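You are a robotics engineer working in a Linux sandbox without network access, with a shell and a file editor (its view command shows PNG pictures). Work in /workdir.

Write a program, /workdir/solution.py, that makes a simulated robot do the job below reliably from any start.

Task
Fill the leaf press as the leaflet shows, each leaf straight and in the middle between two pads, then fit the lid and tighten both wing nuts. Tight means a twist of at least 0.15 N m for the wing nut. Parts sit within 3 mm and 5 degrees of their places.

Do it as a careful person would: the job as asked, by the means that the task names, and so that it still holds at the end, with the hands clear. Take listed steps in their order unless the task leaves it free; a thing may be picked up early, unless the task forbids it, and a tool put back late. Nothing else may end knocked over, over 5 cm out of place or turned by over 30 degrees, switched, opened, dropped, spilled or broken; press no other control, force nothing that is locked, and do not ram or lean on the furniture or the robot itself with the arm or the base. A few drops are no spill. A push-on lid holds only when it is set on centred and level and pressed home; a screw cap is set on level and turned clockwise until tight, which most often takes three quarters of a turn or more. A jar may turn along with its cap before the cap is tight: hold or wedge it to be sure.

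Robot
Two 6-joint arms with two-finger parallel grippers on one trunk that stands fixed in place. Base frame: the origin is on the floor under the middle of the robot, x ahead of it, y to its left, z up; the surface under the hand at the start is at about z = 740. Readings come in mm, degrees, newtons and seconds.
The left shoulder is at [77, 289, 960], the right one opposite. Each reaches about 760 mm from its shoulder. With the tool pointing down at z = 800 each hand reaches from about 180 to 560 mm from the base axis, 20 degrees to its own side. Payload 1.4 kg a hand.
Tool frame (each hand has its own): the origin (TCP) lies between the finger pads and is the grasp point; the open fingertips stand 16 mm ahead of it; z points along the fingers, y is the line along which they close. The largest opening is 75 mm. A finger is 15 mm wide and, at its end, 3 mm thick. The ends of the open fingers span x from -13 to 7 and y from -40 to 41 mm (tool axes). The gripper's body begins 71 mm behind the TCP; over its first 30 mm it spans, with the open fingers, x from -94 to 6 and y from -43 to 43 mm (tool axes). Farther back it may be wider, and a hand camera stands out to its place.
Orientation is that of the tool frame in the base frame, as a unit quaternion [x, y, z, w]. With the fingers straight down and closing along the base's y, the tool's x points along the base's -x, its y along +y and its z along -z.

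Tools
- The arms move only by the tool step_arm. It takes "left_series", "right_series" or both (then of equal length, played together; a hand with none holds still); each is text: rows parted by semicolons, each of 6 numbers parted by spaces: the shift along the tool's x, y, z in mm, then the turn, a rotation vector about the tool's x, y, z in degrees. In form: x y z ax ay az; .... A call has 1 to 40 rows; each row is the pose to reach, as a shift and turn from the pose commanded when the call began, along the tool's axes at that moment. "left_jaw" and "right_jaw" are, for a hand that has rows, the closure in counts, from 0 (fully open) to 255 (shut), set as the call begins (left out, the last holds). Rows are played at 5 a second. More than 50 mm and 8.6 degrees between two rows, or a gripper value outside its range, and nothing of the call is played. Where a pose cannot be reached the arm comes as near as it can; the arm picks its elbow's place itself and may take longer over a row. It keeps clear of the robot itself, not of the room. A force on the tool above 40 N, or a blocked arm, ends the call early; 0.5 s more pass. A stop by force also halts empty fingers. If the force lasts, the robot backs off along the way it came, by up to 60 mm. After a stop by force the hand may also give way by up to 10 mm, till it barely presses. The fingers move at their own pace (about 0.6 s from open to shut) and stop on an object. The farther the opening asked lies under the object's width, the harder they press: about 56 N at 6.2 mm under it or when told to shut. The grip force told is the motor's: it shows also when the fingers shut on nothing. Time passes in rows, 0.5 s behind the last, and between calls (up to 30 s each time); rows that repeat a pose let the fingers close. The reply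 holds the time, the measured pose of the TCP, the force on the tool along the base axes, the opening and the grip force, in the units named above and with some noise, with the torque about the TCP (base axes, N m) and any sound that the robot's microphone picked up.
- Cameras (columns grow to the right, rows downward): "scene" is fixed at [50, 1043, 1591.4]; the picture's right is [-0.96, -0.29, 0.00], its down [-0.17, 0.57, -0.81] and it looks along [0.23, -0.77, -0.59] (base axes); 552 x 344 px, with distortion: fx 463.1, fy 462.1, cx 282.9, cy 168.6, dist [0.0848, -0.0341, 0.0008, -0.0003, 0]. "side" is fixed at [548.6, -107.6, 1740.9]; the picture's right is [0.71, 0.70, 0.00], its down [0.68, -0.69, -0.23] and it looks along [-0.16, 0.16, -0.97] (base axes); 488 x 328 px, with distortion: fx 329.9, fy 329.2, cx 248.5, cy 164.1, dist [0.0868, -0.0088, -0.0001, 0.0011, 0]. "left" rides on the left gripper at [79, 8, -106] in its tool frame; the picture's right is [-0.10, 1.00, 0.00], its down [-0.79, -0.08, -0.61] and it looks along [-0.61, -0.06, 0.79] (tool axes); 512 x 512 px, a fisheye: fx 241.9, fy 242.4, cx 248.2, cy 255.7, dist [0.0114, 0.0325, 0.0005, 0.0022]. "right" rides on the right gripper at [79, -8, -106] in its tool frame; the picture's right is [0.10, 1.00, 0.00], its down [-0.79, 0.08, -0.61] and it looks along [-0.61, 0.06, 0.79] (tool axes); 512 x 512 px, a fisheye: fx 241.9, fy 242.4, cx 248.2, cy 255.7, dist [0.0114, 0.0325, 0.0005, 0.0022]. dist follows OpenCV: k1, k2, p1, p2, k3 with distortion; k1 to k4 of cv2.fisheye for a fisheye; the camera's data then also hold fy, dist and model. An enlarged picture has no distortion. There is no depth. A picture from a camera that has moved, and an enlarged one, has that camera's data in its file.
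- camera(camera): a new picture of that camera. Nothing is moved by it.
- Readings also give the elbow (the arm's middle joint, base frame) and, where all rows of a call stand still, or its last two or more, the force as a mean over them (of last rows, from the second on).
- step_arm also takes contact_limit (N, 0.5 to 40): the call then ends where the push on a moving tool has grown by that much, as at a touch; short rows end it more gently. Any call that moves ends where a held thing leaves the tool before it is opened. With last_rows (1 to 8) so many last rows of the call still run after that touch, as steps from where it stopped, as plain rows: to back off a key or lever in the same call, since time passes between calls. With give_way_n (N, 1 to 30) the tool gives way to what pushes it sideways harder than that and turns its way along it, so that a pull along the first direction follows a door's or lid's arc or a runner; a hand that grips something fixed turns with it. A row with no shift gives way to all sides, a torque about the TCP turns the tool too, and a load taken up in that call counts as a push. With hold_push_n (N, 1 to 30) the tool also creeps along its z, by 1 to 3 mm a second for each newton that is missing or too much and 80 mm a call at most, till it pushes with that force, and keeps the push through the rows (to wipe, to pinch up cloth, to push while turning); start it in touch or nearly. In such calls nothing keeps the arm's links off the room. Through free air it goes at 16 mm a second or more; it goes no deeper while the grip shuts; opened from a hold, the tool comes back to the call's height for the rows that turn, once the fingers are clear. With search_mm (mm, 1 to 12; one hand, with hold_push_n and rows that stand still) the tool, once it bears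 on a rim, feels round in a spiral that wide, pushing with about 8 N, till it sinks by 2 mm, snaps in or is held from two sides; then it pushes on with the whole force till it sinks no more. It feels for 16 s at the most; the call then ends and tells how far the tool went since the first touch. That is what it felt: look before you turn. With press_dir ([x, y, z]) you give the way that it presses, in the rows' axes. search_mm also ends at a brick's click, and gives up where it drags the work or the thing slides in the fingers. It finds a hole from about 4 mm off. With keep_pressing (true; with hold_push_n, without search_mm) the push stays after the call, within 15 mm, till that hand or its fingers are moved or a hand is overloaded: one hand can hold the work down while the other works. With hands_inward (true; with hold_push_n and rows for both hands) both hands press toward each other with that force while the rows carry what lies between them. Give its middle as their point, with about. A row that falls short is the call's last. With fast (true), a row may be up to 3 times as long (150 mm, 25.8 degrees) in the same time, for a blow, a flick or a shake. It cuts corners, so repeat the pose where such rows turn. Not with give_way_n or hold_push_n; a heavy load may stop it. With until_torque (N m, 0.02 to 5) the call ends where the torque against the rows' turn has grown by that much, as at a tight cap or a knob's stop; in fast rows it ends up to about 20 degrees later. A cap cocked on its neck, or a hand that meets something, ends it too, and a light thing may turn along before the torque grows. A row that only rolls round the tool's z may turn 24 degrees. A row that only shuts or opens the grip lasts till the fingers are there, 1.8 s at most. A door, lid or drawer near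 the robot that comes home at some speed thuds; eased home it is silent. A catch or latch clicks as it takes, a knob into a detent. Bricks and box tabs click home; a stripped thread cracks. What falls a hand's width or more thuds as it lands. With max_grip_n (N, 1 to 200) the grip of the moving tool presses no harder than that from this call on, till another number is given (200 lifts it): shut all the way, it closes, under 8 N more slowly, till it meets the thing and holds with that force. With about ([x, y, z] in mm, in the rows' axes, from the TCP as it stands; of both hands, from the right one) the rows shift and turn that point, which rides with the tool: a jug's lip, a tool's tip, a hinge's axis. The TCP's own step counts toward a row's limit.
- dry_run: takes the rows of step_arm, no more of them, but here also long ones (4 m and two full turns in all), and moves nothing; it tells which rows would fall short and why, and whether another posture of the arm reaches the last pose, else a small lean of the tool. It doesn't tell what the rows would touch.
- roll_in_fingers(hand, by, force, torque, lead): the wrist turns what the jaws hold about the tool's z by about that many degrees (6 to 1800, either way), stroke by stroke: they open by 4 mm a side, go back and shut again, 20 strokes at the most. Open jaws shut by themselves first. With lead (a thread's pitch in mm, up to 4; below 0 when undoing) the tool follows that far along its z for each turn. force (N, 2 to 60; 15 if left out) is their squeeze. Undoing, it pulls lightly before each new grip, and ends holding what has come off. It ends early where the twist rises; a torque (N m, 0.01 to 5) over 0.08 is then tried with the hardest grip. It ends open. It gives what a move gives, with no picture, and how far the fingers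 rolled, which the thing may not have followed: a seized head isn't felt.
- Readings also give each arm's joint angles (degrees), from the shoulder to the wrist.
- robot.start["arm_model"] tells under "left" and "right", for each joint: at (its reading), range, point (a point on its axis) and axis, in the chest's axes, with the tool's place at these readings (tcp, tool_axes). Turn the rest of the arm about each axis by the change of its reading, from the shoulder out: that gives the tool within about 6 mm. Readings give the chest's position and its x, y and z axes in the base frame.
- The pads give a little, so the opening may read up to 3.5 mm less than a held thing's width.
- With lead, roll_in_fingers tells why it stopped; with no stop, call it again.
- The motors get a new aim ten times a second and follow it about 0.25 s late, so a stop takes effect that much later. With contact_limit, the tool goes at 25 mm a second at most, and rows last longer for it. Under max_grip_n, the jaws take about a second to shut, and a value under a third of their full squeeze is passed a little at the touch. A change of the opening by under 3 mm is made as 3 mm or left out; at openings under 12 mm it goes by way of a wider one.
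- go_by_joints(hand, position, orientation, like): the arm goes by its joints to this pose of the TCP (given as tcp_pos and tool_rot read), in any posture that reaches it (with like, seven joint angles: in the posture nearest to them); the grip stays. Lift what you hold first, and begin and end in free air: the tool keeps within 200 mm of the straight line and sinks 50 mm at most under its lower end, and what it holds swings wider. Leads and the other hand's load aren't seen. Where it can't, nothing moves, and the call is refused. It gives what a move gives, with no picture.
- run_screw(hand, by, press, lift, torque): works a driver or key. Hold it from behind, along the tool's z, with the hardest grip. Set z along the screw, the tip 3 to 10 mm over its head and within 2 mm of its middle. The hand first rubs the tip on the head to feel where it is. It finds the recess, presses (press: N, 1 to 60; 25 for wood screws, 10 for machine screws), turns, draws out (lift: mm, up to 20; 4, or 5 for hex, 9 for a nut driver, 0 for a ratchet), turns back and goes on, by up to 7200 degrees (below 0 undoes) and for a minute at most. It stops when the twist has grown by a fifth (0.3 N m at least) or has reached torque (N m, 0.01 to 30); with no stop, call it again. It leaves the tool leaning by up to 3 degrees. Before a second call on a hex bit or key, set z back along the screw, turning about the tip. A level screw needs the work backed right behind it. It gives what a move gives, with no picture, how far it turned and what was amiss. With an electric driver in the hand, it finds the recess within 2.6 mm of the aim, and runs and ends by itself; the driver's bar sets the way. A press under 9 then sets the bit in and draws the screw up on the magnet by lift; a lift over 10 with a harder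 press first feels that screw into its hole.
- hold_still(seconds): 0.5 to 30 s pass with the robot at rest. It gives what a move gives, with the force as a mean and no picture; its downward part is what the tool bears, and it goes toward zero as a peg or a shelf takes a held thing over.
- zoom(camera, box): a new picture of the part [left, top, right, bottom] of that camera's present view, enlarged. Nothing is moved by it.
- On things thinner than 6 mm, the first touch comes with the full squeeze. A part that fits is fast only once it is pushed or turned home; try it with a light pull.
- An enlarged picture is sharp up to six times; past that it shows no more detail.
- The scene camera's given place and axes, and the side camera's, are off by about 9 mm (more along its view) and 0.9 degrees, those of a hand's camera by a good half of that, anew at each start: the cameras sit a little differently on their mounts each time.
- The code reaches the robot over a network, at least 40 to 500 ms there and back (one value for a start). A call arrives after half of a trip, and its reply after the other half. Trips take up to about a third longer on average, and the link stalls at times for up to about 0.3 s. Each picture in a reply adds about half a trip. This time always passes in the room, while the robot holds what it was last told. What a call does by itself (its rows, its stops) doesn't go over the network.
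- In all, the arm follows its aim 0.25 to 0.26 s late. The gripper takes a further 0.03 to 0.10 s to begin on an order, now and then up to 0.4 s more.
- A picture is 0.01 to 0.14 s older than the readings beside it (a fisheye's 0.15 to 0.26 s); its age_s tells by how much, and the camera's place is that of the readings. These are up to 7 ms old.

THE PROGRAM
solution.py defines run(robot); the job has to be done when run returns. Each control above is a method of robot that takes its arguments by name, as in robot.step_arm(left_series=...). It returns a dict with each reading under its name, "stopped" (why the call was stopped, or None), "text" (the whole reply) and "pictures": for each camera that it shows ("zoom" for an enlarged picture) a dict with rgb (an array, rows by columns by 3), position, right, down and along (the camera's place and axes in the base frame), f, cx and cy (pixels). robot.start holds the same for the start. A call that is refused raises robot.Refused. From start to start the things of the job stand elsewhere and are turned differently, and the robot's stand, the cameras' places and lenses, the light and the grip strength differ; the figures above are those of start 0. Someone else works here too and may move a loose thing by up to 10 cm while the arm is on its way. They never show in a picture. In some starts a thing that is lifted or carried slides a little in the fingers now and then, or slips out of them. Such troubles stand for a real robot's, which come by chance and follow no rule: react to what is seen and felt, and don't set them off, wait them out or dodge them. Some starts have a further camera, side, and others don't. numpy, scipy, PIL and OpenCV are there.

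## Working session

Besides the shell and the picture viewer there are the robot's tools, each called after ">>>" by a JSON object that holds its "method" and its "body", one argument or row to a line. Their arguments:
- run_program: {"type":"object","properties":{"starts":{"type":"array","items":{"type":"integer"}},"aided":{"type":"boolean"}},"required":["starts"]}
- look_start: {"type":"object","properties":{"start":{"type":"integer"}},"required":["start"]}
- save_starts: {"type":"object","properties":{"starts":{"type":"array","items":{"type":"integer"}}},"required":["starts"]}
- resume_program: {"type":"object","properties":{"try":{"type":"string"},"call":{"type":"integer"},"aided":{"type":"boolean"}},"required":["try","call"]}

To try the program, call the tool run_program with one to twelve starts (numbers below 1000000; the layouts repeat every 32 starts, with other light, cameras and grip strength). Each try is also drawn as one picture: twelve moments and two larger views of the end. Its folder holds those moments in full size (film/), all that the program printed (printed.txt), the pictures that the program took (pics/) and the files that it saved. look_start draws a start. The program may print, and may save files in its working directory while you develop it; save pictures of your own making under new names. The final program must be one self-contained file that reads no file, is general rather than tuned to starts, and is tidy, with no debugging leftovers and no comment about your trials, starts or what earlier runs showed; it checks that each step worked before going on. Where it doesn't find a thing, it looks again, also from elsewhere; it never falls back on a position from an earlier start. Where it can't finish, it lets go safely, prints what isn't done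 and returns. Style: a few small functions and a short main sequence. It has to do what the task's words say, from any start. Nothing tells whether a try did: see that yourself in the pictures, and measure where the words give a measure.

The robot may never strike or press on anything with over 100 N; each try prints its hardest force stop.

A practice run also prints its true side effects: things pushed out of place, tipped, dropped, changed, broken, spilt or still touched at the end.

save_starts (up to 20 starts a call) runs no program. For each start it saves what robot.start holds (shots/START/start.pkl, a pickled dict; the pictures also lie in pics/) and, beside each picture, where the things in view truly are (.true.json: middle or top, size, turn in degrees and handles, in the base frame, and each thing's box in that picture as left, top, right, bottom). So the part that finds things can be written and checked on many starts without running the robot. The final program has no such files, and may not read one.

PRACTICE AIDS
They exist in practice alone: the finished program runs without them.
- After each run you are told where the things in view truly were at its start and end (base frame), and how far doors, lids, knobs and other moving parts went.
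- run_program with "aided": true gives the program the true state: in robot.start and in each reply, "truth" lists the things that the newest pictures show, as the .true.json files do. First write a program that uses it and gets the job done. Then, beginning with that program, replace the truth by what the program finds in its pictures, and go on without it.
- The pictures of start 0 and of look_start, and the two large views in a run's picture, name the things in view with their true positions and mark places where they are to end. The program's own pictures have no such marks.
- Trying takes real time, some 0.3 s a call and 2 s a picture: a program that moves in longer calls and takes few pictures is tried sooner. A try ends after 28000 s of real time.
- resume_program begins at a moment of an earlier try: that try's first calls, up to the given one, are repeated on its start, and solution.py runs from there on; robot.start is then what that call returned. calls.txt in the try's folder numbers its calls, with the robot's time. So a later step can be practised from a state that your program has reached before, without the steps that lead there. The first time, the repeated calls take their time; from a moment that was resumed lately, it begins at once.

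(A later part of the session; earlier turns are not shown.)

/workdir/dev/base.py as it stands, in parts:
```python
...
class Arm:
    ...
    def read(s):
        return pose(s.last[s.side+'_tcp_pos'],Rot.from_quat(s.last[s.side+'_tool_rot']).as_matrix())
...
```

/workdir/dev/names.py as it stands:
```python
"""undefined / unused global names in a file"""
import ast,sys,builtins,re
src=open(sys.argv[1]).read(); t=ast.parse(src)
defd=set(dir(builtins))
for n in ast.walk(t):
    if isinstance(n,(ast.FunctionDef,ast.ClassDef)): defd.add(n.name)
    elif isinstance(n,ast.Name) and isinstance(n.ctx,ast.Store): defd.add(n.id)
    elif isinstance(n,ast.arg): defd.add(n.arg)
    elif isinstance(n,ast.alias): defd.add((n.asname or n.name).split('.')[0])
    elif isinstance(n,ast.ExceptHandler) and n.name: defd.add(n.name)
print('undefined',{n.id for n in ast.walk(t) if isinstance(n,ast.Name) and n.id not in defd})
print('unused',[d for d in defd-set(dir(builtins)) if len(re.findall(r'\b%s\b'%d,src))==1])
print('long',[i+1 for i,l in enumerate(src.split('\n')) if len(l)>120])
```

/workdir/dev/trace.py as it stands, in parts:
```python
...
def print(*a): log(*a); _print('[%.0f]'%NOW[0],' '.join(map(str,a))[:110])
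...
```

```bash
cd /workdir && wc -l solution.py && python dev/names.py solution.py; python -c "import ast;ast.parse(open('/workdir/solution.py').read());print('ok')"; grep -n "open(\|pickle\|truth\|trace" solution.py | head -20; tail -90 solution.py
```

```text
2224 solution.py
undefined set()
unused []
long []
ok
490:def lies_open(view, kind, T):
1678:        return not lies_open(view, cell.layers[-1] if cell.layers else BASE, place)
    turn_about(arm, nut[:3, 3], swing, step=16, fast=True)
    nut = sight_upright_nut(arm, nut[:3, 3], yaw_of(nut))
    hand, travel = stroke_start(arm, nut)
    arm.settle(hand, within=2.0, tries=2)
    arm.grip(45)
    if abs(arm.width - 2 * HUB_RADIUS) > 4:
        raise Trouble("the fingers are not on the wing nut's hub")
    held, stops = inv(arm.pose) @ nut, 0
    while travel > 15 and stops < 2:
        before = yaw_of(arm.pose)
        stopped = turn_about(arm, nut[:3, 3], -travel, PITCH * travel / 360, until_torque=TIGHT)
        turned = (before - yaw_of(arm.pose) + 30) % 360 - 30
        cell.nuts[end] += turned / 360
        if stopped and "torque" not in stopped:
            raise Trouble(f"the {arm.side} hand was stopped as it turned a nut: {stopped}")
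        travel, stops = travel - turned if stopped else 0, (stops if turned < 25 else 0) + bool(stopped)
    nut = flattened(arm.pose @ held)
    arm.release(AROUND_WINGS)
    return None if stops == 2 else nut


def screw_down(cell, arm, end, turns):
    """Turns the nut at one end until it has made so many turns or is tight, while the other hand holds the press."""
    steady(cell, cell.other(arm))
    place = nut_place(cell, end)
    arm.travel(tips_at(*place + 32 * UP, arm.bearing(place)), AROUND_WINGS, height=CRUISE + 20)
    nut = sight_upright_nut(arm, place)
    for _ in range(28):
        nut = stroke(cell, arm, end, nut)
        if nut is None or cell.nuts[end] > turns:
            return arm.rise(40)
    raise Trouble("a wing nut does not get tight")


def tighten(cell, end, turns=np.inf):
    """Screws a nut down. If that fails because it has come off, the next try begins by putting it on again."""
    add_nuts(cell)
    place_press(cell)
    arm = next(arm for arm in cell.arms if own_end(cell.press, arm) == end)
    try:
        screw_down(cell, arm, end, turns)
    except Trouble:
        empty_hands(cell)
        check_nut(cell, arm, end)
        raise


# ---------------------------------------------------------------- the job

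def prepare(cell):
    """Calibrates both arms on the press, brings it between them and clears the way to the leaves."""
    for arm in cell.arms:
        persist(Cell.align_camera, cell, arm)
    persist(Cell.find_press, cell, tries=2)
    persist(Cell.calibrate, cell, 4)
    persist(Cell.survey, cell)
    persist(place_press, cell)
    persist(Cell.calibrate, cell, 6)
    persist(free_the_leaves, cell)


def fill(cell):
    """Stacks pads and leaves in the leaflet's order and fits the lid."""
    for kind in LAYERS:
        persist(add_layer, cell, kind, tries=8)


def close(cell):
    """Starts both wing nuts and tightens them evenly."""
    persist(Cell.survey, cell)
    persist(add_nuts, cell, tries=8)
    first, second = cell.nuts
    persist(tighten, cell, first, SNUG_TURNS)
    persist(tighten, cell, second)
    persist(tighten, cell, first)


def run(robot):
    cell = Cell(robot)
    try:
        prepare(cell)
        fill(cell)
        close(cell)
    except (*FAILURES, robot.Refused) as trouble:
        steps = [f"adding the {kind.name}" for kind in LAYERS[len(cell.layers):]] + ["tightening both wing nuts"]
        print(f"Stopped, because {trouble}. Not done: {', '.join(steps)}.")
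        empty_hands(cell)
    for arm in sorted(cell.arms, key=lambda arm: arm is cell.steadying):
        with suppress(*FAILURES):
            cell.park(arm)
```

>>> {"method": "run_program", "body": {
  "starts": [150,151,152,153,154,155,156,157,158,159,160,161],
  "aided": false
}}

```text
start 150: the program ran to its end; ended at 1640 s after 924 calls; force stops 0; side effects: none; picture: runs/044_start150/film.png
truly, at the start (base frame, mm): press base middle [475.0, 155.0, 769.0], turned 22.0 degrees; blotting pad middle [343.0, 341.0, 754.0], turned -86.0 degrees; red oak leaf middle [415.0, -95.0, 753.0], turned -94.0 degrees; blotting pad middle [428.0, 346.0, 754.0], turned -86.0 degrees; yellow beech leaf middle [500.0, -100.0, 753.0], turned -94.0 degrees; blotting pad middle [513.0, 351.0, 754.0], turned -86.0 degrees; green salal leaf middle [330.0, -89.0, 753.0], turned -94.0 degrees; blotting pad middle [598.0, 357.0, 754.0], turned -86.0 degrees; press lid middle [584.0, -105.0, 758.0], turned -94.0 degrees; wing nut middle [649.0, 105.0, 750.0], turned -97.0 degrees; wing nut middle [494.0, 14.0, 750.0], turned -66.0 degrees; leaf rest middle [457.0, -97.0, 746.0], turned -94.0 degrees; pad rest middle [471.0, 349.0, 746.0], turned -86.0 degrees
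truly, at the end (base frame, mm): press base middle [338.0, 70.0, 769.0], turned 87.0 degrees; blotting pad middle [338.0, 70.0, 756.0], turned -93.0 degrees; red oak leaf middle [337.0, 69.0, 760.0], turned -93.0 degrees; blotting pad middle [338.0, 70.0, 763.0], turned 87.0 degrees; yellow beech leaf middle [338.0, 69.0, 766.0], turned -92.0 degrees; blotting pad middle [338.0, 70.0, 769.0], turned 87.0 degrees; green salal leaf middle [337.0, 69.0, 772.0], turned -93.0 degrees; blotting pad middle [338.0, 71.0, 776.0], turned 87.0 degrees; press lid middle [338.0, 69.0, 784.0], turned -93.0 degrees; wing nut middle [334.0, 4.0, 800.0], turned 17.0 degrees; wing nut middle [341.0, 136.0, 800.0], turned 27.0 degrees; pad rest middle [471.0, 349.0, 746.0], turned -86.0 degrees; blue t-shirt middle [548.0, -519.0, 742.0], its own corners (two of the hem, then the upper outer ends) [[296.0, -386.0, 742.0], [342.0, -716.0, 742.0], [697.0, -753.0, 743.0], [627.0, -253.0, 743.0]], the middle of its top edge [749.0, -491.0, 742.0], 100% lying open; oak tray middle [425.0, 640.0, 751.0], turned -90.0 degrees; leaf rest middle [457.0, -97.0, 746.0], turned -94.0 degrees; twin vase middle [607.0, 650.0, 789.0], turned -90.0 degrees

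start 151: the program ran to its end; ended at 1559 s after 890 calls; force stops 0; side effects: none; picture: runs/044_start151/film.png
truly, at the start (base frame, mm): press base middle [389.0, 118.0, 769.0], turned 5.0 degrees; blotting pad middle [309.0, 303.0, 754.0], turned -90.0 degrees; red oak leaf middle [379.0, -107.0, 753.0], turned -96.0 degrees; blotting pad middle [394.0, 304.0, 754.0], turned -90.0 degrees; yellow beech leaf middle [463.0, -116.0, 753.0], turned -96.0 degrees; blotting pad middle [479.0, 304.0, 754.0], turned -90.0 degrees; green salal leaf middle [294.0, -97.0, 753.0], turned -96.0 degrees; blotting pad middle [564.0, 304.0, 754.0], turned -90.0 degrees; press lid middle [548.0, -125.0, 758.0], turned -96.0 degrees; wing nut middle [501.0, 183.0, 750.0], turned -69.0 degrees; wing nut middle [535.0, 111.0, 750.0], turned -100.0 degrees; leaf rest middle [421.0, -111.0, 746.0], turned -96.0 degrees; pad rest middle [437.0, 304.0, 746.0], turned -90.0 degrees
truly, at the end (base frame, mm): press base middle [299.0, 71.0, 769.0], turned 86.0 degrees; blotting pad middle [300.0, 70.0, 763.0], turned 86.0 degrees; red oak leaf middle [300.0, 71.0, 760.0], turned -94.0 degrees; blotting pad middle [300.0, 71.0, 756.0], turned -94.0 degrees; yellow beech leaf middle [300.0, 69.0, 766.0], turned -93.0 degrees; blotting pad middle [300.0, 70.0, 769.0], turned 86.0 degrees; green salal leaf middle [300.0, 71.0, 772.0], turned -94.0 degrees; blotting pad middle [300.0, 70.0, 775.0], turned 86.0 degrees; press lid middle [300.0, 70.0, 784.0], turned 86.0 degrees; wing nut middle [304.0, 137.0, 800.0], turned 20.0 degrees; wing nut middle [295.0, 5.0, 800.0], turned 2.0 degrees; pad rest middle [437.0, 304.0, 746.0], turned -90.0 degrees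; oak tray middle [375.0, 590.0, 751.0], turned -90.0 degrees; blue t-shirt middle [498.0, -569.0, 742.0], its own corners (two of the hem, then the upper outer ends) [[246.0, -436.0, 742.0], [292.0, -766.0, 742.0], [647.0, -803.0, 743.0], [577.0, -303.0, 743.0]], the middle of its top edge [699.0, -541.0, 742.0], 100% lying open; leaf rest middle [421.0, -111.0, 746.0], turned -96.0 degrees; twin vase middle [557.0, 600.0, 789.0], turned -90.0 degrees
Trying again, because the yellow leaf cannot be brought over the middle of the press.
Trying again, because a part has slipped out of the right hand.

start 152: the program ran to its end; ended at 1925 s after 1070 calls; force stops 0; side effects: none; picture: runs/044_start152/film.png
truly, at the start (base frame, mm): press base middle [452.0, 165.0, 769.0], turned -163.0 degrees; blotting pad middle [357.0, 470.0, 754.0], turned -90.0 degrees; red oak leaf middle [412.0, -25.0, 753.0], turned -82.0 degrees; blotting pad middle [442.0, 470.0, 754.0], turned -90.0 degrees; yellow beech leaf middle [497.0, -13.0, 753.0], turned -82.0 degrees; blotting pad middle [527.0, 470.0, 754.0], turned -90.0 degrees; green salal leaf middle [328.0, -37.0, 753.0], turned -82.0 degrees; blotting pad middle [612.0, 471.0, 754.0], turned -90.0 degrees; press lid middle [581.0, -1.0, 758.0], turned -82.0 degrees; wing nut middle [495.0, 281.0, 746.0], turned -60.0 degrees; wing nut middle [591.0, 143.0, 750.0], turned -53.0 degrees; leaf rest middle [454.0, -19.0, 746.0], turned -82.0 degrees; pad rest middle [484.0, 470.0, 746.0], turned -90.0 degrees; oak tray middle [425.0, 740.0, 751.0], turned -90.0 degrees; blue t-shirt middle [548.0, -419.0, 742.0], its own corners (two of the hem, then the upper outer ends) [[296.0, -286.0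, 742.0], [342.0, -616.0, 742.0], [697.0, -653.0, 743.0], [627.0, -153.0, 743.0]], the middle of its top edge [749.0, -391.0, 742.0], 100% lying open
truly, at the end (base frame, mm): press base middle [310.0, 100.0, 769.0], turned -91.0 degrees; blotting pad middle [310.0, 99.0, 756.0], turned -91.0 degrees; red oak leaf middle [311.0, 99.0, 760.0], turned -92.0 degrees; blotting pad middle [310.0, 100.0, 763.0], turned 89.0 degrees; yellow beech leaf middle [314.0, 100.0, 766.0], turned -90.0 degrees; blotting pad middle [310.0, 98.0, 769.0], turned -91.0 degrees; green salal leaf middle [311.0, 99.0, 772.0], turned -91.0 degrees; blotting pad middle [310.0, 99.0, 775.0], turned 89.0 degrees; press lid middle [310.0, 99.0, 784.0], turned -91.0 degrees; wing nut middle [311.0, 166.0, 800.0], turned 32.0 degrees; wing nut middle [309.0, 34.0, 800.0], turned 139.0 degrees; pad rest middle [472.0, 470.0, 746.0], turned -90.0 degrees; blue t-shirt middle [548.0, -419.0, 742.0], its own corners (two of the hem, then the upper outer ends) [[296.0, -286.0, 742.0], [342.0, -616.0, 742.0], [697.0, -653.0, 743.0], [627.0, -153.0, 743.0]], the middle of its top edge [749.0, -391.0, 742.0], 100% lying open; oak tray middle [425.0, 740.0, 751.0], turned -90.0 degrees; leaf rest middle [454.0, -20.0, 746.0], turned -82.0 degrees
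Trying again, because the left hand does not hold the part as it should.
Trying again, because a part has slipped out of the left hand.
Trying again, because a part has slipped out of the left hand.

start 153: the program ran to its end; ended at 3952 s after 3572 calls; force stops 0; side effects: none; picture: runs/044_start153/film.png
truly, at the start (base frame, mm): press base middle [393.0, 52.0, 769.0], turned -67.0 degrees; blotting pad middle [413.0, 300.0, 754.0], turned -87.0 degrees; red oak leaf middle [461.0, -184.0, 753.0], turned -71.0 degrees; blotting pad middle [498.0, 304.0, 754.0], turned -87.0 degrees; yellow beech leaf middle [541.0, -156.0, 753.0], turned -71.0 degrees; blotting pad middle [583.0, 307.0, 754.0], turned -87.0 degrees; green salal leaf middle [381.0, -212.0, 753.0], turned -71.0 degrees; blotting pad middle [668.0, 311.0, 754.0], turned -87.0 degrees; press lid middle [621.0, -128.0, 758.0], turned -71.0 degrees; wing nut middle [671.0, 206.0, 746.0], turned 177.0 degrees; wing nut middle [552.0, 52.0, 746.0], turned -33.0 degrees; leaf rest middle [501.0, -170.0, 746.0], turned -71.0 degrees; oak tray middle [475.0, 590.0, 751.0], turned -90.0 degrees; pad rest middle [540.0, 306.0, 746.0], turned -87.0 degrees
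truly, at the end (base frame, mm): press base middle [393.0, 52.0, 769.0], turned -67.0 degrees; blotting pad middle [393.0, 52.0, 756.0], turned -67.0 degrees; red oak leaf middle [393.0, 51.0, 760.0], turned 113.0 degrees; blotting pad middle [392.0, 51.0, 763.0], turned -67.0 degrees; yellow beech leaf middle [393.0, 51.0, 766.0], turned 114.0 degrees; blotting pad middle [516.0, 303.0, 754.0], turned -86.0 degrees; green salal leaf middle [381.0, -212.0, 753.0], turned -71.0 degrees; blotting pad middle [572.0, 306.0, 754.0], turned -86.0 degrees; press lid middle [621.0, -128.0, 758.0], turned -71.0 degrees; wing nut middle [671.0, 206.0, 746.0], turned 177.0 degrees; wing nut middle [552.0, 52.0, 746.0], turned -33.0 degrees; oak tray middle [475.0, 590.0, 751.0], turned -90.0 degrees; pad rest middle [540.0, 306.0, 746.0], turned -87.0 degrees; leaf rest middle [501.0, -170.0, 746.0], turned -71.0 degrees; blue t-shirt middle [598.0, -569.0, 742.0], its own corners (two of the hem, then the upper outer ends) [[346.0, -436.0, 742.0], [392.0, -766.0, 742.0], [747.0, -803.0, 743.0], [677.0, -303.0, 743.0]], the middle of its top edge [799.0, -541.0, 742.0], 100% lying open; twin vase middle [657.0, 600.0, 789.0], turned -90.0 degrees
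Trying again, because the pad cannot be picked up.
Trying again, because the pad cannot be picked up.
Trying again, because the pad cannot be picked up.
Trying again, because the pad cannot be picked up.
Trying again, because the pad cannot be picked up.
Trying again, because the pad cannot be picked up.
Trying again, because the pad cannot be picked up.
Stopped, because the pad cannot be picked up. Not done: adding the pad, adding the green leaf, adding the pad, adding the lid, tightening both wing nuts.

start 154: the program ran to its end; ended at 1621 s after 946 calls; force stops 0; side effects: none; picture: runs/044_start154/film.png
truly, at the start (base frame, mm): press base middle [395.0, 164.0, 769.0], turned -141.0 degrees; blotting pad middle [320.0, 340.0, 754.0], turned -89.0 degrees; red oak leaf middle [464.0, -108.0, 753.0], turned -101.0 degrees; blotting pad middle [405.0, 341.0, 754.0], turned -89.0 degrees; yellow beech leaf middle [547.0, -123.0, 753.0], turned -101.0 degrees; blotting pad middle [490.0, 343.0, 754.0], turned -89.0 degrees; green salal leaf middle [380.0, -92.0, 753.0], turned -101.0 degrees; blotting pad middle [575.0, 344.0, 754.0], turned -89.0 degrees; press lid middle [636.0, -169.0, 758.0], turned -114.0 degrees; wing nut middle [612.0, 93.0, 746.0], turned 179.0 degrees; wing nut middle [524.0, 154.0, 746.0], turned -131.0 degrees; blue t-shirt middle [498.0, -519.0, 742.0], its own corners (two of the hem, then the upper outer ends) [[246.0, -386.0, 742.0], [292.0, -716.0, 742.0], [647.0, -753.0, 743.0], [577.0, -253.0, 743.0]], the middle of its top edge [699.0, -491.0, 742.0], 100% lying open; pad rest middle [448.0, 342.0, 746.0], turned -89.0 degrees; leaf rest middle [506.0, -116.0, 746.0], turned -101.0 degrees
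truly, at the end (base frame, mm): press base middle [322.0, 62.0, 769.0], turned -96.0 degrees; blotting pad middle [323.0, 62.0, 763.0], turned 84.0 degrees; red oak leaf middle [322.0, 64.0, 760.0], turned -95.0 degrees; blotting pad middle [322.0, 63.0, 756.0], turned -96.0 degrees; yellow beech leaf middle [323.0, 62.0, 766.0], turned -96.0 degrees; blotting pad middle [322.0, 63.0, 769.0], turned 84.0 degrees; green salal leaf middle [323.0, 63.0, 772.0], turned -96.0 degrees; blotting pad middle [322.0, 62.0, 776.0], turned 84.0 degrees; press lid middle [322.0, 62.0, 784.0], turned 84.0 degrees; wing nut middle [315.0, -4.0, 800.0], turned -150.0 degrees; wing nut middle [328.0, 127.0, 800.0], turned -127.0 degrees; pad rest middle [448.0, 342.0, 746.0], turned -89.0 degrees; blue t-shirt middle [498.0, -519.0, 742.0], its own corners (two of the hem, then the upper outer ends) [[246.0, -386.0, 742.0], [292.0, -716.0, 742.0], [647.0, -753.0, 743.0], [577.0, -253.0, 743.0]], the middle of its top edge [699.0, -491.0, 742.0], 100% lying open; oak tray middle [375.0, 640.0, 751.0], turned -90.0 degrees; twin vase middle [557.0, 650.0, 789.0], turned -90.0 degrees; leaf rest middle [506.0, -115.0, 746.0], turned -100.0 degrees

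start 155: the program ran to its end; ended at 1794 s after 860 calls; force stops 0; side effects: none; picture: runs/044_start155/film.png
truly, at the start (base frame, mm): press base middle [352.0, 237.0, 769.0], turned 157.0 degrees; blotting pad middle [328.0, 393.0, 754.0], turned -87.0 degrees; red oak leaf middle [351.0, -54.0, 753.0], turned -95.0 degrees; blotting pad middle [413.0, 398.0, 754.0], turned -87.0 degrees; yellow beech leaf middle [436.0, -62.0, 753.0], turned -95.0 degrees; blotting pad middle [498.0, 403.0, 754.0], turned -87.0 degrees; green salal leaf middle [266.0, -47.0, 753.0], turned -95.0 degrees; blotting pad middle [583.0, 409.0, 754.0], turned -87.0 degrees; press lid middle [505.0, -43.0, 759.0], turned 164.0 degrees; wing nut middle [516.0, 192.0, 746.0], turned 136.0 degrees; wing nut middle [454.0, 113.0, 746.0], turned -112.0 degrees; leaf rest middle [393.0, -58.0, 746.0], turned -95.0 degrees; pad rest middle [455.0, 401.0, 746.0], turned -87.0 degrees
truly, at the end (base frame, mm): press base middle [306.0, 111.0, 769.0], turned 72.0 degrees; blotting pad middle [306.0, 112.0, 763.0], turned 72.0 degrees; red oak leaf middle [306.0, 112.0, 760.0], turned -107.0 degrees; blotting pad middle [306.0, 111.0, 756.0], turned -108.0 degrees; yellow beech leaf middle [306.0, 112.0, 766.0], turned -107.0 degrees; blotting pad middle [306.0, 111.0, 769.0], turned 72.0 degrees; green salal leaf middle [306.0, 111.0, 772.0], turned -108.0 degrees; blotting pad middle [306.0, 112.0, 776.0], turned 73.0 degrees; press lid middle [306.0, 111.0, 784.0], turned -108.0 degrees; wing nut middle [286.0, 48.0, 800.0], turned 27.0 degrees; wing nut middle [326.0, 174.0, 800.0], turned -148.0 degrees; pad rest middle [455.0, 401.0, 746.0],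 turned -87.0 degrees; blue t-shirt middle [498.0, -469.0, 742.0], its own corners (two of the hem, then the upper outer ends) [[246.0, -336.0, 742.0], [292.0, -666.0, 742.0], [647.0, -703.0, 743.0], [577.0, -203.0, 743.0]], the middle of its top edge [699.0, -441.0, 742.0], 100% lying open; oak tray middle [375.0, 690.0, 751.0], turned -90.0 degrees; leaf rest middle [393.0, -58.0, 746.0], turned -95.0 degrees; twin vase middle [557.0, 700.0, 789.0], turned -90.0 degrees

start 156: the program ran to its end; ended at 1776 s after 940 calls; force stops 0; side effects: none; picture: runs/044_start156/film.png
truly, at the start (base frame, mm): press base middle [357.0, 120.0, 769.0], turned 61.0 degrees; blotting pad middle [318.0, 398.0, 754.0], turned -88.0 degrees; red oak leaf middle [419.0, -69.0, 753.0], turned -90.0 degrees; blotting pad middle [403.0, 401.0, 754.0], turned -88.0 degrees; yellow beech leaf middle [504.0, -68.0, 753.0], turned -90.0 degrees; blotting pad middle [488.0, 404.0, 754.0], turned -88.0 degrees; green salal leaf middle [334.0, -69.0, 753.0], turned -90.0 degrees; blotting pad middle [573.0, 406.0, 754.0], turned -88.0 degrees; press lid middle [589.0, -67.0, 758.0], turned -90.0 degrees; wing nut middle [486.0, 237.0, 746.0], turned -174.0 degrees; wing nut middle [603.0, 83.0, 746.0], turned -169.0 degrees; pad rest middle [445.0, 402.0, 746.0], turned -88.0 degrees; leaf rest middle [462.0, -68.0, 746.0], turned -90.0 degrees; oak tray middle [425.0, 690.0, 751.0], turned -90.0 degrees
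truly, at the end (base frame, mm): press base middle [315.0, 89.0, 769.0], turned 81.0 degrees; blotting pad middle [315.0, 89.0, 763.0], turned 81.0 degrees; red oak leaf middle [316.0, 89.0, 760.0], turned -98.0 degrees; blotting pad middle [315.0, 88.0, 756.0], turned -99.0 degrees; yellow beech leaf middle [314.0, 88.0, 766.0], turned -99.0 degrees; blotting pad middle [315.0, 89.0, 769.0], turned 81.0 degrees; green salal leaf middle [315.0, 89.0, 772.0], turned -99.0 degrees; blotting pad middle [315.0, 88.0, 776.0], turned 81.0 degrees; press lid middle [315.0, 88.0, 784.0], turned -99.0 degrees; wing nut middle [326.0, 154.0, 800.0], turned 31.0 degrees; wing nut middle [304.0, 24.0, 800.0], turned 14.0 degrees; pad rest middle [445.0, 402.0, 746.0], turned -88.0 degrees; blue t-shirt middle [548.0, -469.0, 742.0], its own corners (two of the hem, then the upper outer ends) [[296.0, -336.0, 742.0], [342.0, -666.0, 742.0], [697.0, -703.0, 743.0], [627.0, -203.0, 743.0]], the middle of its top edge [749.0, -441.0, 742.0], 100% lying open; oak tray middle [425.0, 690.0, 751.0], turned -90.0 degrees; leaf rest middle [462.0, -68.0, 746.0], turned -90.0 degrees
Trying again, because the right arm was stopped: stopped in row 7 (right hand): the arm was blocked; the commanded pose is now the measured one.

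start 157: the program ran to its end; ended at 1741 s after 857 calls; force stops 0; side effects: none; picture: runs/044_start157/film.png
truly, at the start (base frame, mm): press base middle [404.0, 21.0, 769.0], turned -107.0 degrees; blotting pad middle [384.0, 313.0, 754.0], turned -93.0 degrees; red oak leaf middle [460.0, -183.0, 753.0], turned -82.0 degrees; blotting pad middle [469.0, 310.0, 754.0], turned -93.0 degrees; yellow beech leaf middle [544.0, -171.0, 753.0], turned -82.0 degrees; blotting pad middle [554.0, 306.0, 754.0], turned -93.0 degrees; green salal leaf middle [375.0, -196.0, 753.0], turned -82.0 degrees; blotting pad middle [639.0, 302.0, 754.0], turned -93.0 degrees; press lid middle [675.0, -109.0, 752.0], turned -47.0 degrees; wing nut middle [695.0, 176.0, 746.0], turned -15.0 degrees; wing nut middle [588.0, 109.0, 750.0], turned -104.0 degrees; oak tray middle [475.0, 590.0, 751.0], turned -90.0 degrees; pad rest middle [512.0, 308.0, 746.0], turned -93.0 degrees; leaf rest middle [502.0, -177.0, 746.0], turned -82.0 degrees
truly, at the end (base frame, mm): press base middle [406.0, 19.0, 769.0], turned -112.0 degrees; blotting pad middle [406.0, 19.0, 756.0], turned -112.0 degrees; red oak leaf middle [406.0, 19.0, 760.0], turned 68.0 degrees; blotting pad middle [406.0, 19.0, 763.0], turned -112.0 degrees; yellow beech leaf middle [405.0, 18.0, 766.0], turned 68.0 degrees; blotting pad middle [405.0, 18.0, 769.0], turned -112.0 degrees; green salal leaf middle [405.0, 18.0, 772.0], turned 69.0 degrees; blotting pad middle [405.0, 18.0, 775.0], turned -112.0 degrees; press lid middle [406.0, 20.0, 784.0], turned -112.0 degrees; wing nut middle [381.0, -42.0, 800.0], turned 53.0 degrees; wing nut middle [430.0, 80.0, 800.0], turned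 -152.0 degrees; pad rest middle [512.0, 308.0, 746.0], turned -93.0 degrees; oak tray middle [475.0, 590.0, 751.0], turned -90.0 degrees; leaf rest middle [499.0, -181.0, 746.0], turned -83.0 degrees; blue t-shirt middle [598.0, -569.0, 742.0], its own corners (two of the hem, then the upper outer ends) [[346.0, -436.0, 742.0], [392.0, -766.0, 742.0], [747.0, -803.0, 743.0], [677.0, -303.0, 743.0]], the middle of its top edge [799.0, -541.0, 742.0], 100% lying open; twin vase middle [657.0, 600.0, 789.0], turned -90.0 degrees

start 158: the program ran to its end; ended at 1538 s after 841 calls; force stops 0; side effects: none; picture: runs/044_start158/film.png
truly, at the start (base frame, mm): press base middle [388.0, 34.0, 769.0], turned -109.0 degrees; blotting pad middle [337.0, 254.0, 754.0], turned -90.0 degrees; red oak leaf middle [406.0, -178.0, 753.0], turned -79.0 degrees; blotting pad middle [422.0, 253.0, 754.0], turned -90.0 degrees; yellow beech leaf middle [489.0, -162.0, 753.0], turned -79.0 degrees; blotting pad middle [507.0, 253.0, 754.0], turned -90.0 degrees; green salal leaf middle [322.0, -194.0, 753.0], turned -79.0 degrees; blotting pad middle [592.0, 252.0, 754.0], turned -90.0 degrees; press lid middle [572.0, -146.0, 758.0], turned -79.0 degrees; wing nut middle [603.0, 103.0, 746.0], turned 156.0 degrees; wing nut middle [538.0, -8.0, 746.0], turned 44.0 degrees; oak tray middle [425.0, 540.0, 751.0], turned -90.0 degrees; leaf rest middle [447.0, -170.0, 746.0], turned -79.0 degrees; pad rest middle [465.0, 253.0, 746.0], turned -90.0 degrees; twin vase middle [607.0, 550.0, 789.0], turned -90.0 degrees
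truly, at the end (base frame, mm): press base middle [388.0, 35.0, 769.0], turned -115.0 degrees; blotting pad middle [389.0, 36.0, 763.0], turned -115.0 degrees; red oak leaf middle [388.0, 36.0, 760.0], turned 65.0 degrees; blotting pad middle [388.0, 35.0, 756.0], turned -115.0 degrees; yellow beech leaf middle [388.0, 36.0, 766.0], turned 65.0 degrees; blotting pad middle [388.0, 36.0, 769.0], turned -115.0 degrees; green salal leaf middle [389.0, 37.0, 772.0], turned 66.0 degrees; blotting pad middle [388.0, 36.0, 776.0], turned -115.0 degrees; press lid middle [388.0, 36.0, 784.0], turned -115.0 degrees; wing nut middle [416.0, 95.0, 800.0], turned 24.0 degrees; wing nut middle [360.0, -24.0, 800.0], turned 99.0 degrees; oak tray middle [425.0, 540.0, 751.0], turned -90.0 degrees; pad rest middle [464.0, 254.0, 746.0], turned -90.0 degrees; leaf rest middle [447.0, -170.0, 746.0], turned -79.0 degrees; blue t-shirt middle [548.0, -619.0, 742.0], its own corners (two of the hem, then the upper outer ends) [[296.0, -486.0, 742.0], [342.0, -816.0, 742.0], [697.0, -853.0, 743.0], [627.0, -353.0, 743.0]], the middle of its top edge [749.0, -591.0, 742.0], 100% lying open; twin vase middle [607.0, 550.0, 789.0], turned -90.0 degrees

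start 159: the program ran to its end; ended at 1487 s after 853 calls; force stops 0; side effects: none; picture: runs/044_start159/film.png
truly, at the start (base frame, mm): press base middle [381.0, 172.0, 769.0], turned 131.0 degrees; blotting pad middle [280.0, 348.0, 754.0], turned -85.0 degrees; red oak leaf middle [386.0, -49.0, 753.0], turned -80.0 degrees; blotting pad middle [364.0, 356.0, 754.0], turned -85.0 degrees; yellow beech leaf middle [470.0, -35.0, 753.0], turned -80.0 degrees; blotting pad middle [449.0, 363.0, 754.0], turned -85.0 degrees; green salal leaf middle [303.0, -64.0, 753.0], turned -80.0 degrees; blotting pad middle [534.0, 371.0, 754.0], turned -85.0 degrees; press lid middle [577.0, -13.0, 758.0], turned -92.0 degrees; wing nut middle [505.0, 119.0, 750.0], turned -78.0 degrees; wing nut middle [588.0, 141.0, 750.0], turned -103.0 degrees; pad rest middle [407.0, 359.0, 746.0], turned -85.0 degrees; leaf rest middle [428.0, -42.0, 746.0], turned -80.0 degrees; leaf press leaflet middle [767.0, 233.0, 873.0], turned -92.0 degrees
truly, at the end (base frame, mm): press base middle [305.0, 111.0, 769.0], turned 78.0 degrees; blotting pad middle [305.0, 111.0, 769.0], turned -102.0 degrees; red oak leaf middle [305.0, 111.0, 760.0], turned -102.0 degrees; blotting pad middle [305.0, 110.0, 756.0], turned -102.0 degrees; yellow beech leaf middle [305.0, 111.0, 766.0], turned -101.0 degrees; blotting pad middle [305.0, 112.0, 763.0], turned 78.0 degrees; green salal leaf middle [305.0, 110.0, 772.0], turned -102.0 degrees; blotting pad middle [305.0, 111.0, 775.0], turned -102.0 degrees; press lid middle [305.0, 110.0, 784.0], turned -102.0 degrees; wing nut middle [318.0, 175.0, 800.0], turned 31.0 degrees; wing nut middle [291.0, 46.0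, 800.0], turned -22.0 degrees; pad rest middle [407.0, 359.0, 746.0], turned -85.0 degrees; blue t-shirt middle [498.0, -469.0, 742.0], its own corners (two of the hem, then the upper outer ends) [[246.0, -336.0, 742.0], [292.0, -666.0, 742.0], [647.0, -703.0, 743.0], [577.0, -203.0, 743.0]], the middle of its top edge [699.0, -441.0, 742.0], 100% lying open; oak tray middle [375.0, 690.0, 751.0], turned -90.0 degrees; leaf rest middle [428.0, -42.0, 746.0], turned -80.0 degrees; twin vase middle [557.0, 700.0, 789.0], turned -90.0 degrees
Trying again, because a part has slipped out of the left hand.
Trying again, because a part has slipped out of the left hand.

start 160: the program ran to its end; ended at 1422 s after 822 calls; force stops 0; side effects: none; picture: runs/044_start160/film.png
truly, at the start (base frame, mm): press base middle [344.0, 53.0, 769.0], turned -7.0 degrees; blotting pad middle [379.0, 247.0, 754.0], turned -76.0 degrees; red oak leaf middle [353.0, -104.0, 753.0], turned -108.0 degrees; blotting pad middle [461.0, 268.0, 754.0], turned -76.0 degrees; yellow beech leaf middle [433.0, -130.0, 753.0], turned -108.0 degrees; blotting pad middle [544.0, 289.0, 754.0], turned -76.0 degrees; green salal leaf middle [272.0, -77.0, 753.0], turned -108.0 degrees; blotting pad middle [626.0, 310.0, 754.0], turned -76.0 degrees; press lid middle [514.0, -156.0, 758.0], turned -108.0 degrees; wing nut middle [418.0, 127.0, 750.0], turned -93.0 degrees; wing nut middle [477.0, 35.0, 746.0], turned -25.0 degrees; leaf rest middle [393.0, -117.0, 746.0], turned -108.0 degrees; oak tray middle [375.0, 590.0, 751.0], turned -90.0 degrees; pad rest middle [502.0, 279.0, 746.0], turned -76.0 degrees; twin vase middle [557.0, 600.0, 789.0], turned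 -90.0 degrees; leaf press leaflet middle [741.0, -59.0, 873.0], turned -99.0 degrees
truly, at the end (base frame, mm): press base middle [301.0, 85.0, 769.0], turned -97.0 degrees; blotting pad middle [301.0, 85.0, 756.0], turned -97.0 degrees; red oak leaf middle [301.0, 85.0, 760.0], turned -96.0 degrees; blotting pad middle [301.0, 85.0, 763.0], turned 83.0 degrees; yellow beech leaf middle [301.0, 84.0, 766.0], turned -96.0 degrees; blotting pad middle [301.0, 86.0, 769.0], turned 83.0 degrees; green salal leaf middle [301.0, 85.0, 772.0], turned -96.0 degrees; blotting pad middle [301.0, 85.0, 776.0], turned 83.0 degrees; press lid middle [301.0, 85.0, 784.0], turned -97.0 degrees; wing nut middle [308.0, 150.0, 800.0], turned -153.0 degrees; wing nut middle [293.0, 19.0, 800.0], turned 14.0 degrees; oak tray middle [375.0, 590.0, 751.0], turned -90.0 degrees; pad rest middle [502.0, 279.0, 746.0], turned -76.0 degrees; blue t-shirt middle [498.0, -569.0, 742.0], its own corners (two of the hem, then the upper outer ends) [[246.0, -436.0, 742.0], [292.0, -766.0, 742.0], [647.0, -803.0, 743.0], [577.0, -303.0, 743.0]], the middle of its top edge [699.0, -541.0, 742.0], 100% lying open; leaf rest middle [393.0, -117.0, 746.0], turned -108.0 degrees; twin vase middle [557.0, 600.0, 789.0], turned -90.0 degrees

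start 161: the program ran to its end; ended at 1470 s after 790 calls; force stops 0; side effects: none; picture: runs/044_start161/film.png
truly, at the start (base frame, mm): press base middle [381.0, 120.0, 769.0], turned 149.0 degrees; blotting pad middle [283.0, 421.0, 754.0], turned -94.0 degrees; red oak leaf middle [357.0, -75.0, 753.0], turned -91.0 degrees; blotting pad middle [368.0, 415.0, 754.0], turned -94.0 degrees; yellow beech leaf middle [442.0, -77.0, 753.0], turned -91.0 degrees; blotting pad middle [453.0, 409.0, 754.0], turned -94.0 degrees; green salal leaf middle [272.0, -73.0, 753.0], turned -91.0 degrees; blotting pad middle [538.0, 403.0, 754.0], turned -94.0 degrees; press lid middle [526.0, -78.0, 758.0], turned -91.0 degrees; wing nut middle [452.0, 228.0, 746.0], turned 162.0 degrees; wing nut middle [567.0, 253.0, 750.0], turned -86.0 degrees; leaf rest middle [399.0, -76.0, 746.0], turned -91.0 degrees; pad rest middle [410.0, 412.0, 746.0], turned -94.0 degrees; leaf press leaflet middle [727.0, 120.0, 873.0], turned -84.0 degrees
truly, at the end (base frame, mm): press base middle [307.0, 89.0, 769.0], turned 75.0 degrees; blotting pad middle [307.0, 90.0, 769.0], turned 75.0 degrees; red oak leaf middle [307.0, 90.0, 760.0], turned -105.0 degrees; blotting pad middle [307.0, 90.0, 756.0], turned -105.0 degrees; yellow beech leaf middle [307.0, 88.0, 766.0], turned -106.0 degrees; blotting pad middle [307.0, 90.0, 763.0], turned 75.0 degrees; green salal leaf middle [307.0, 89.0, 772.0], turned -105.0 degrees; blotting pad middle [307.0, 88.0, 775.0], turned 75.0 degrees; press lid middle [307.0, 89.0, 784.0], turned 75.0 degrees; wing nut middle [324.0, 153.0, 800.0], turned 59.0 degrees; wing nut middle [290.0, 25.0, 800.0], turned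 -46.0 degrees; pad rest middle [410.0, 412.0, 746.0], turned -94.0 degrees; blue t-shirt middle [498.0, -469.0, 742.0], its own corners (two of the hem, then the upper outer ends) [[246.0, -336.0, 742.0], [292.0, -666.0, 742.0], [647.0, -703.0, 743.0], [577.0, -203.0, 743.0]], the middle of its top edge [699.0, -441.0, 742.0], 100% lying open; oak tray middle [375.0, 690.0, 751.0], turned -90.0 degrees; leaf rest middle [399.0, -76.0, 746.0], turned -91.0 degrees; twin vase middle [557.0, 700.0, 789.0], turned -90.0 degrees
```

```bash
cd /workdir && ls runs | tail -14; cat runs/044_start153/printed.txt | head -30; ls runs/044_start153 runs/044_start153/pics | head -20; ls runs/044_start153/pics | wc -l; wc -l src/*.py
```

```text
043_start131
043_start141
044_start150
044_start151
044_start152
044_start153
044_start154
044_start155
044_start156
044_start157
044_start158
044_start159
044_start160
044_start161
Trying again, because the pad cannot be picked up.
Trying again, because the pad cannot be picked up.
Trying again, because the pad cannot be picked up.
Trying again, because the pad cannot be picked up.
Trying again, because the pad cannot be picked up.
Trying again, because the pad cannot be picked up.
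Trying again, because the pad cannot be picked up.
Stopped, because the pad cannot be picked up. Not done: adding the pad, adding the green leaf, adding the pad, adding the lid, tightening both wing nuts.
runs/044_start153:
calls.txt
film
film.png
pics
printed.txt
solution.py

runs/044_start153/pics:
000_left.json
000_left.png
000_right.json
000_right.png
000_scene.json
000_scene.png
000_side.json
000_side.png
006_zoom.json
006_zoom.png
009_zoom.json
3942
   111 src/a_geometry.py
   164 src/b_shapes.py
   381 src/c_vision.py
   430 src/d_arm.py
   229 src/e_cell.py
   422 src/f_layers.py
   442 src/g_nuts.py
    45 src/z_main.py
  2224 total
```

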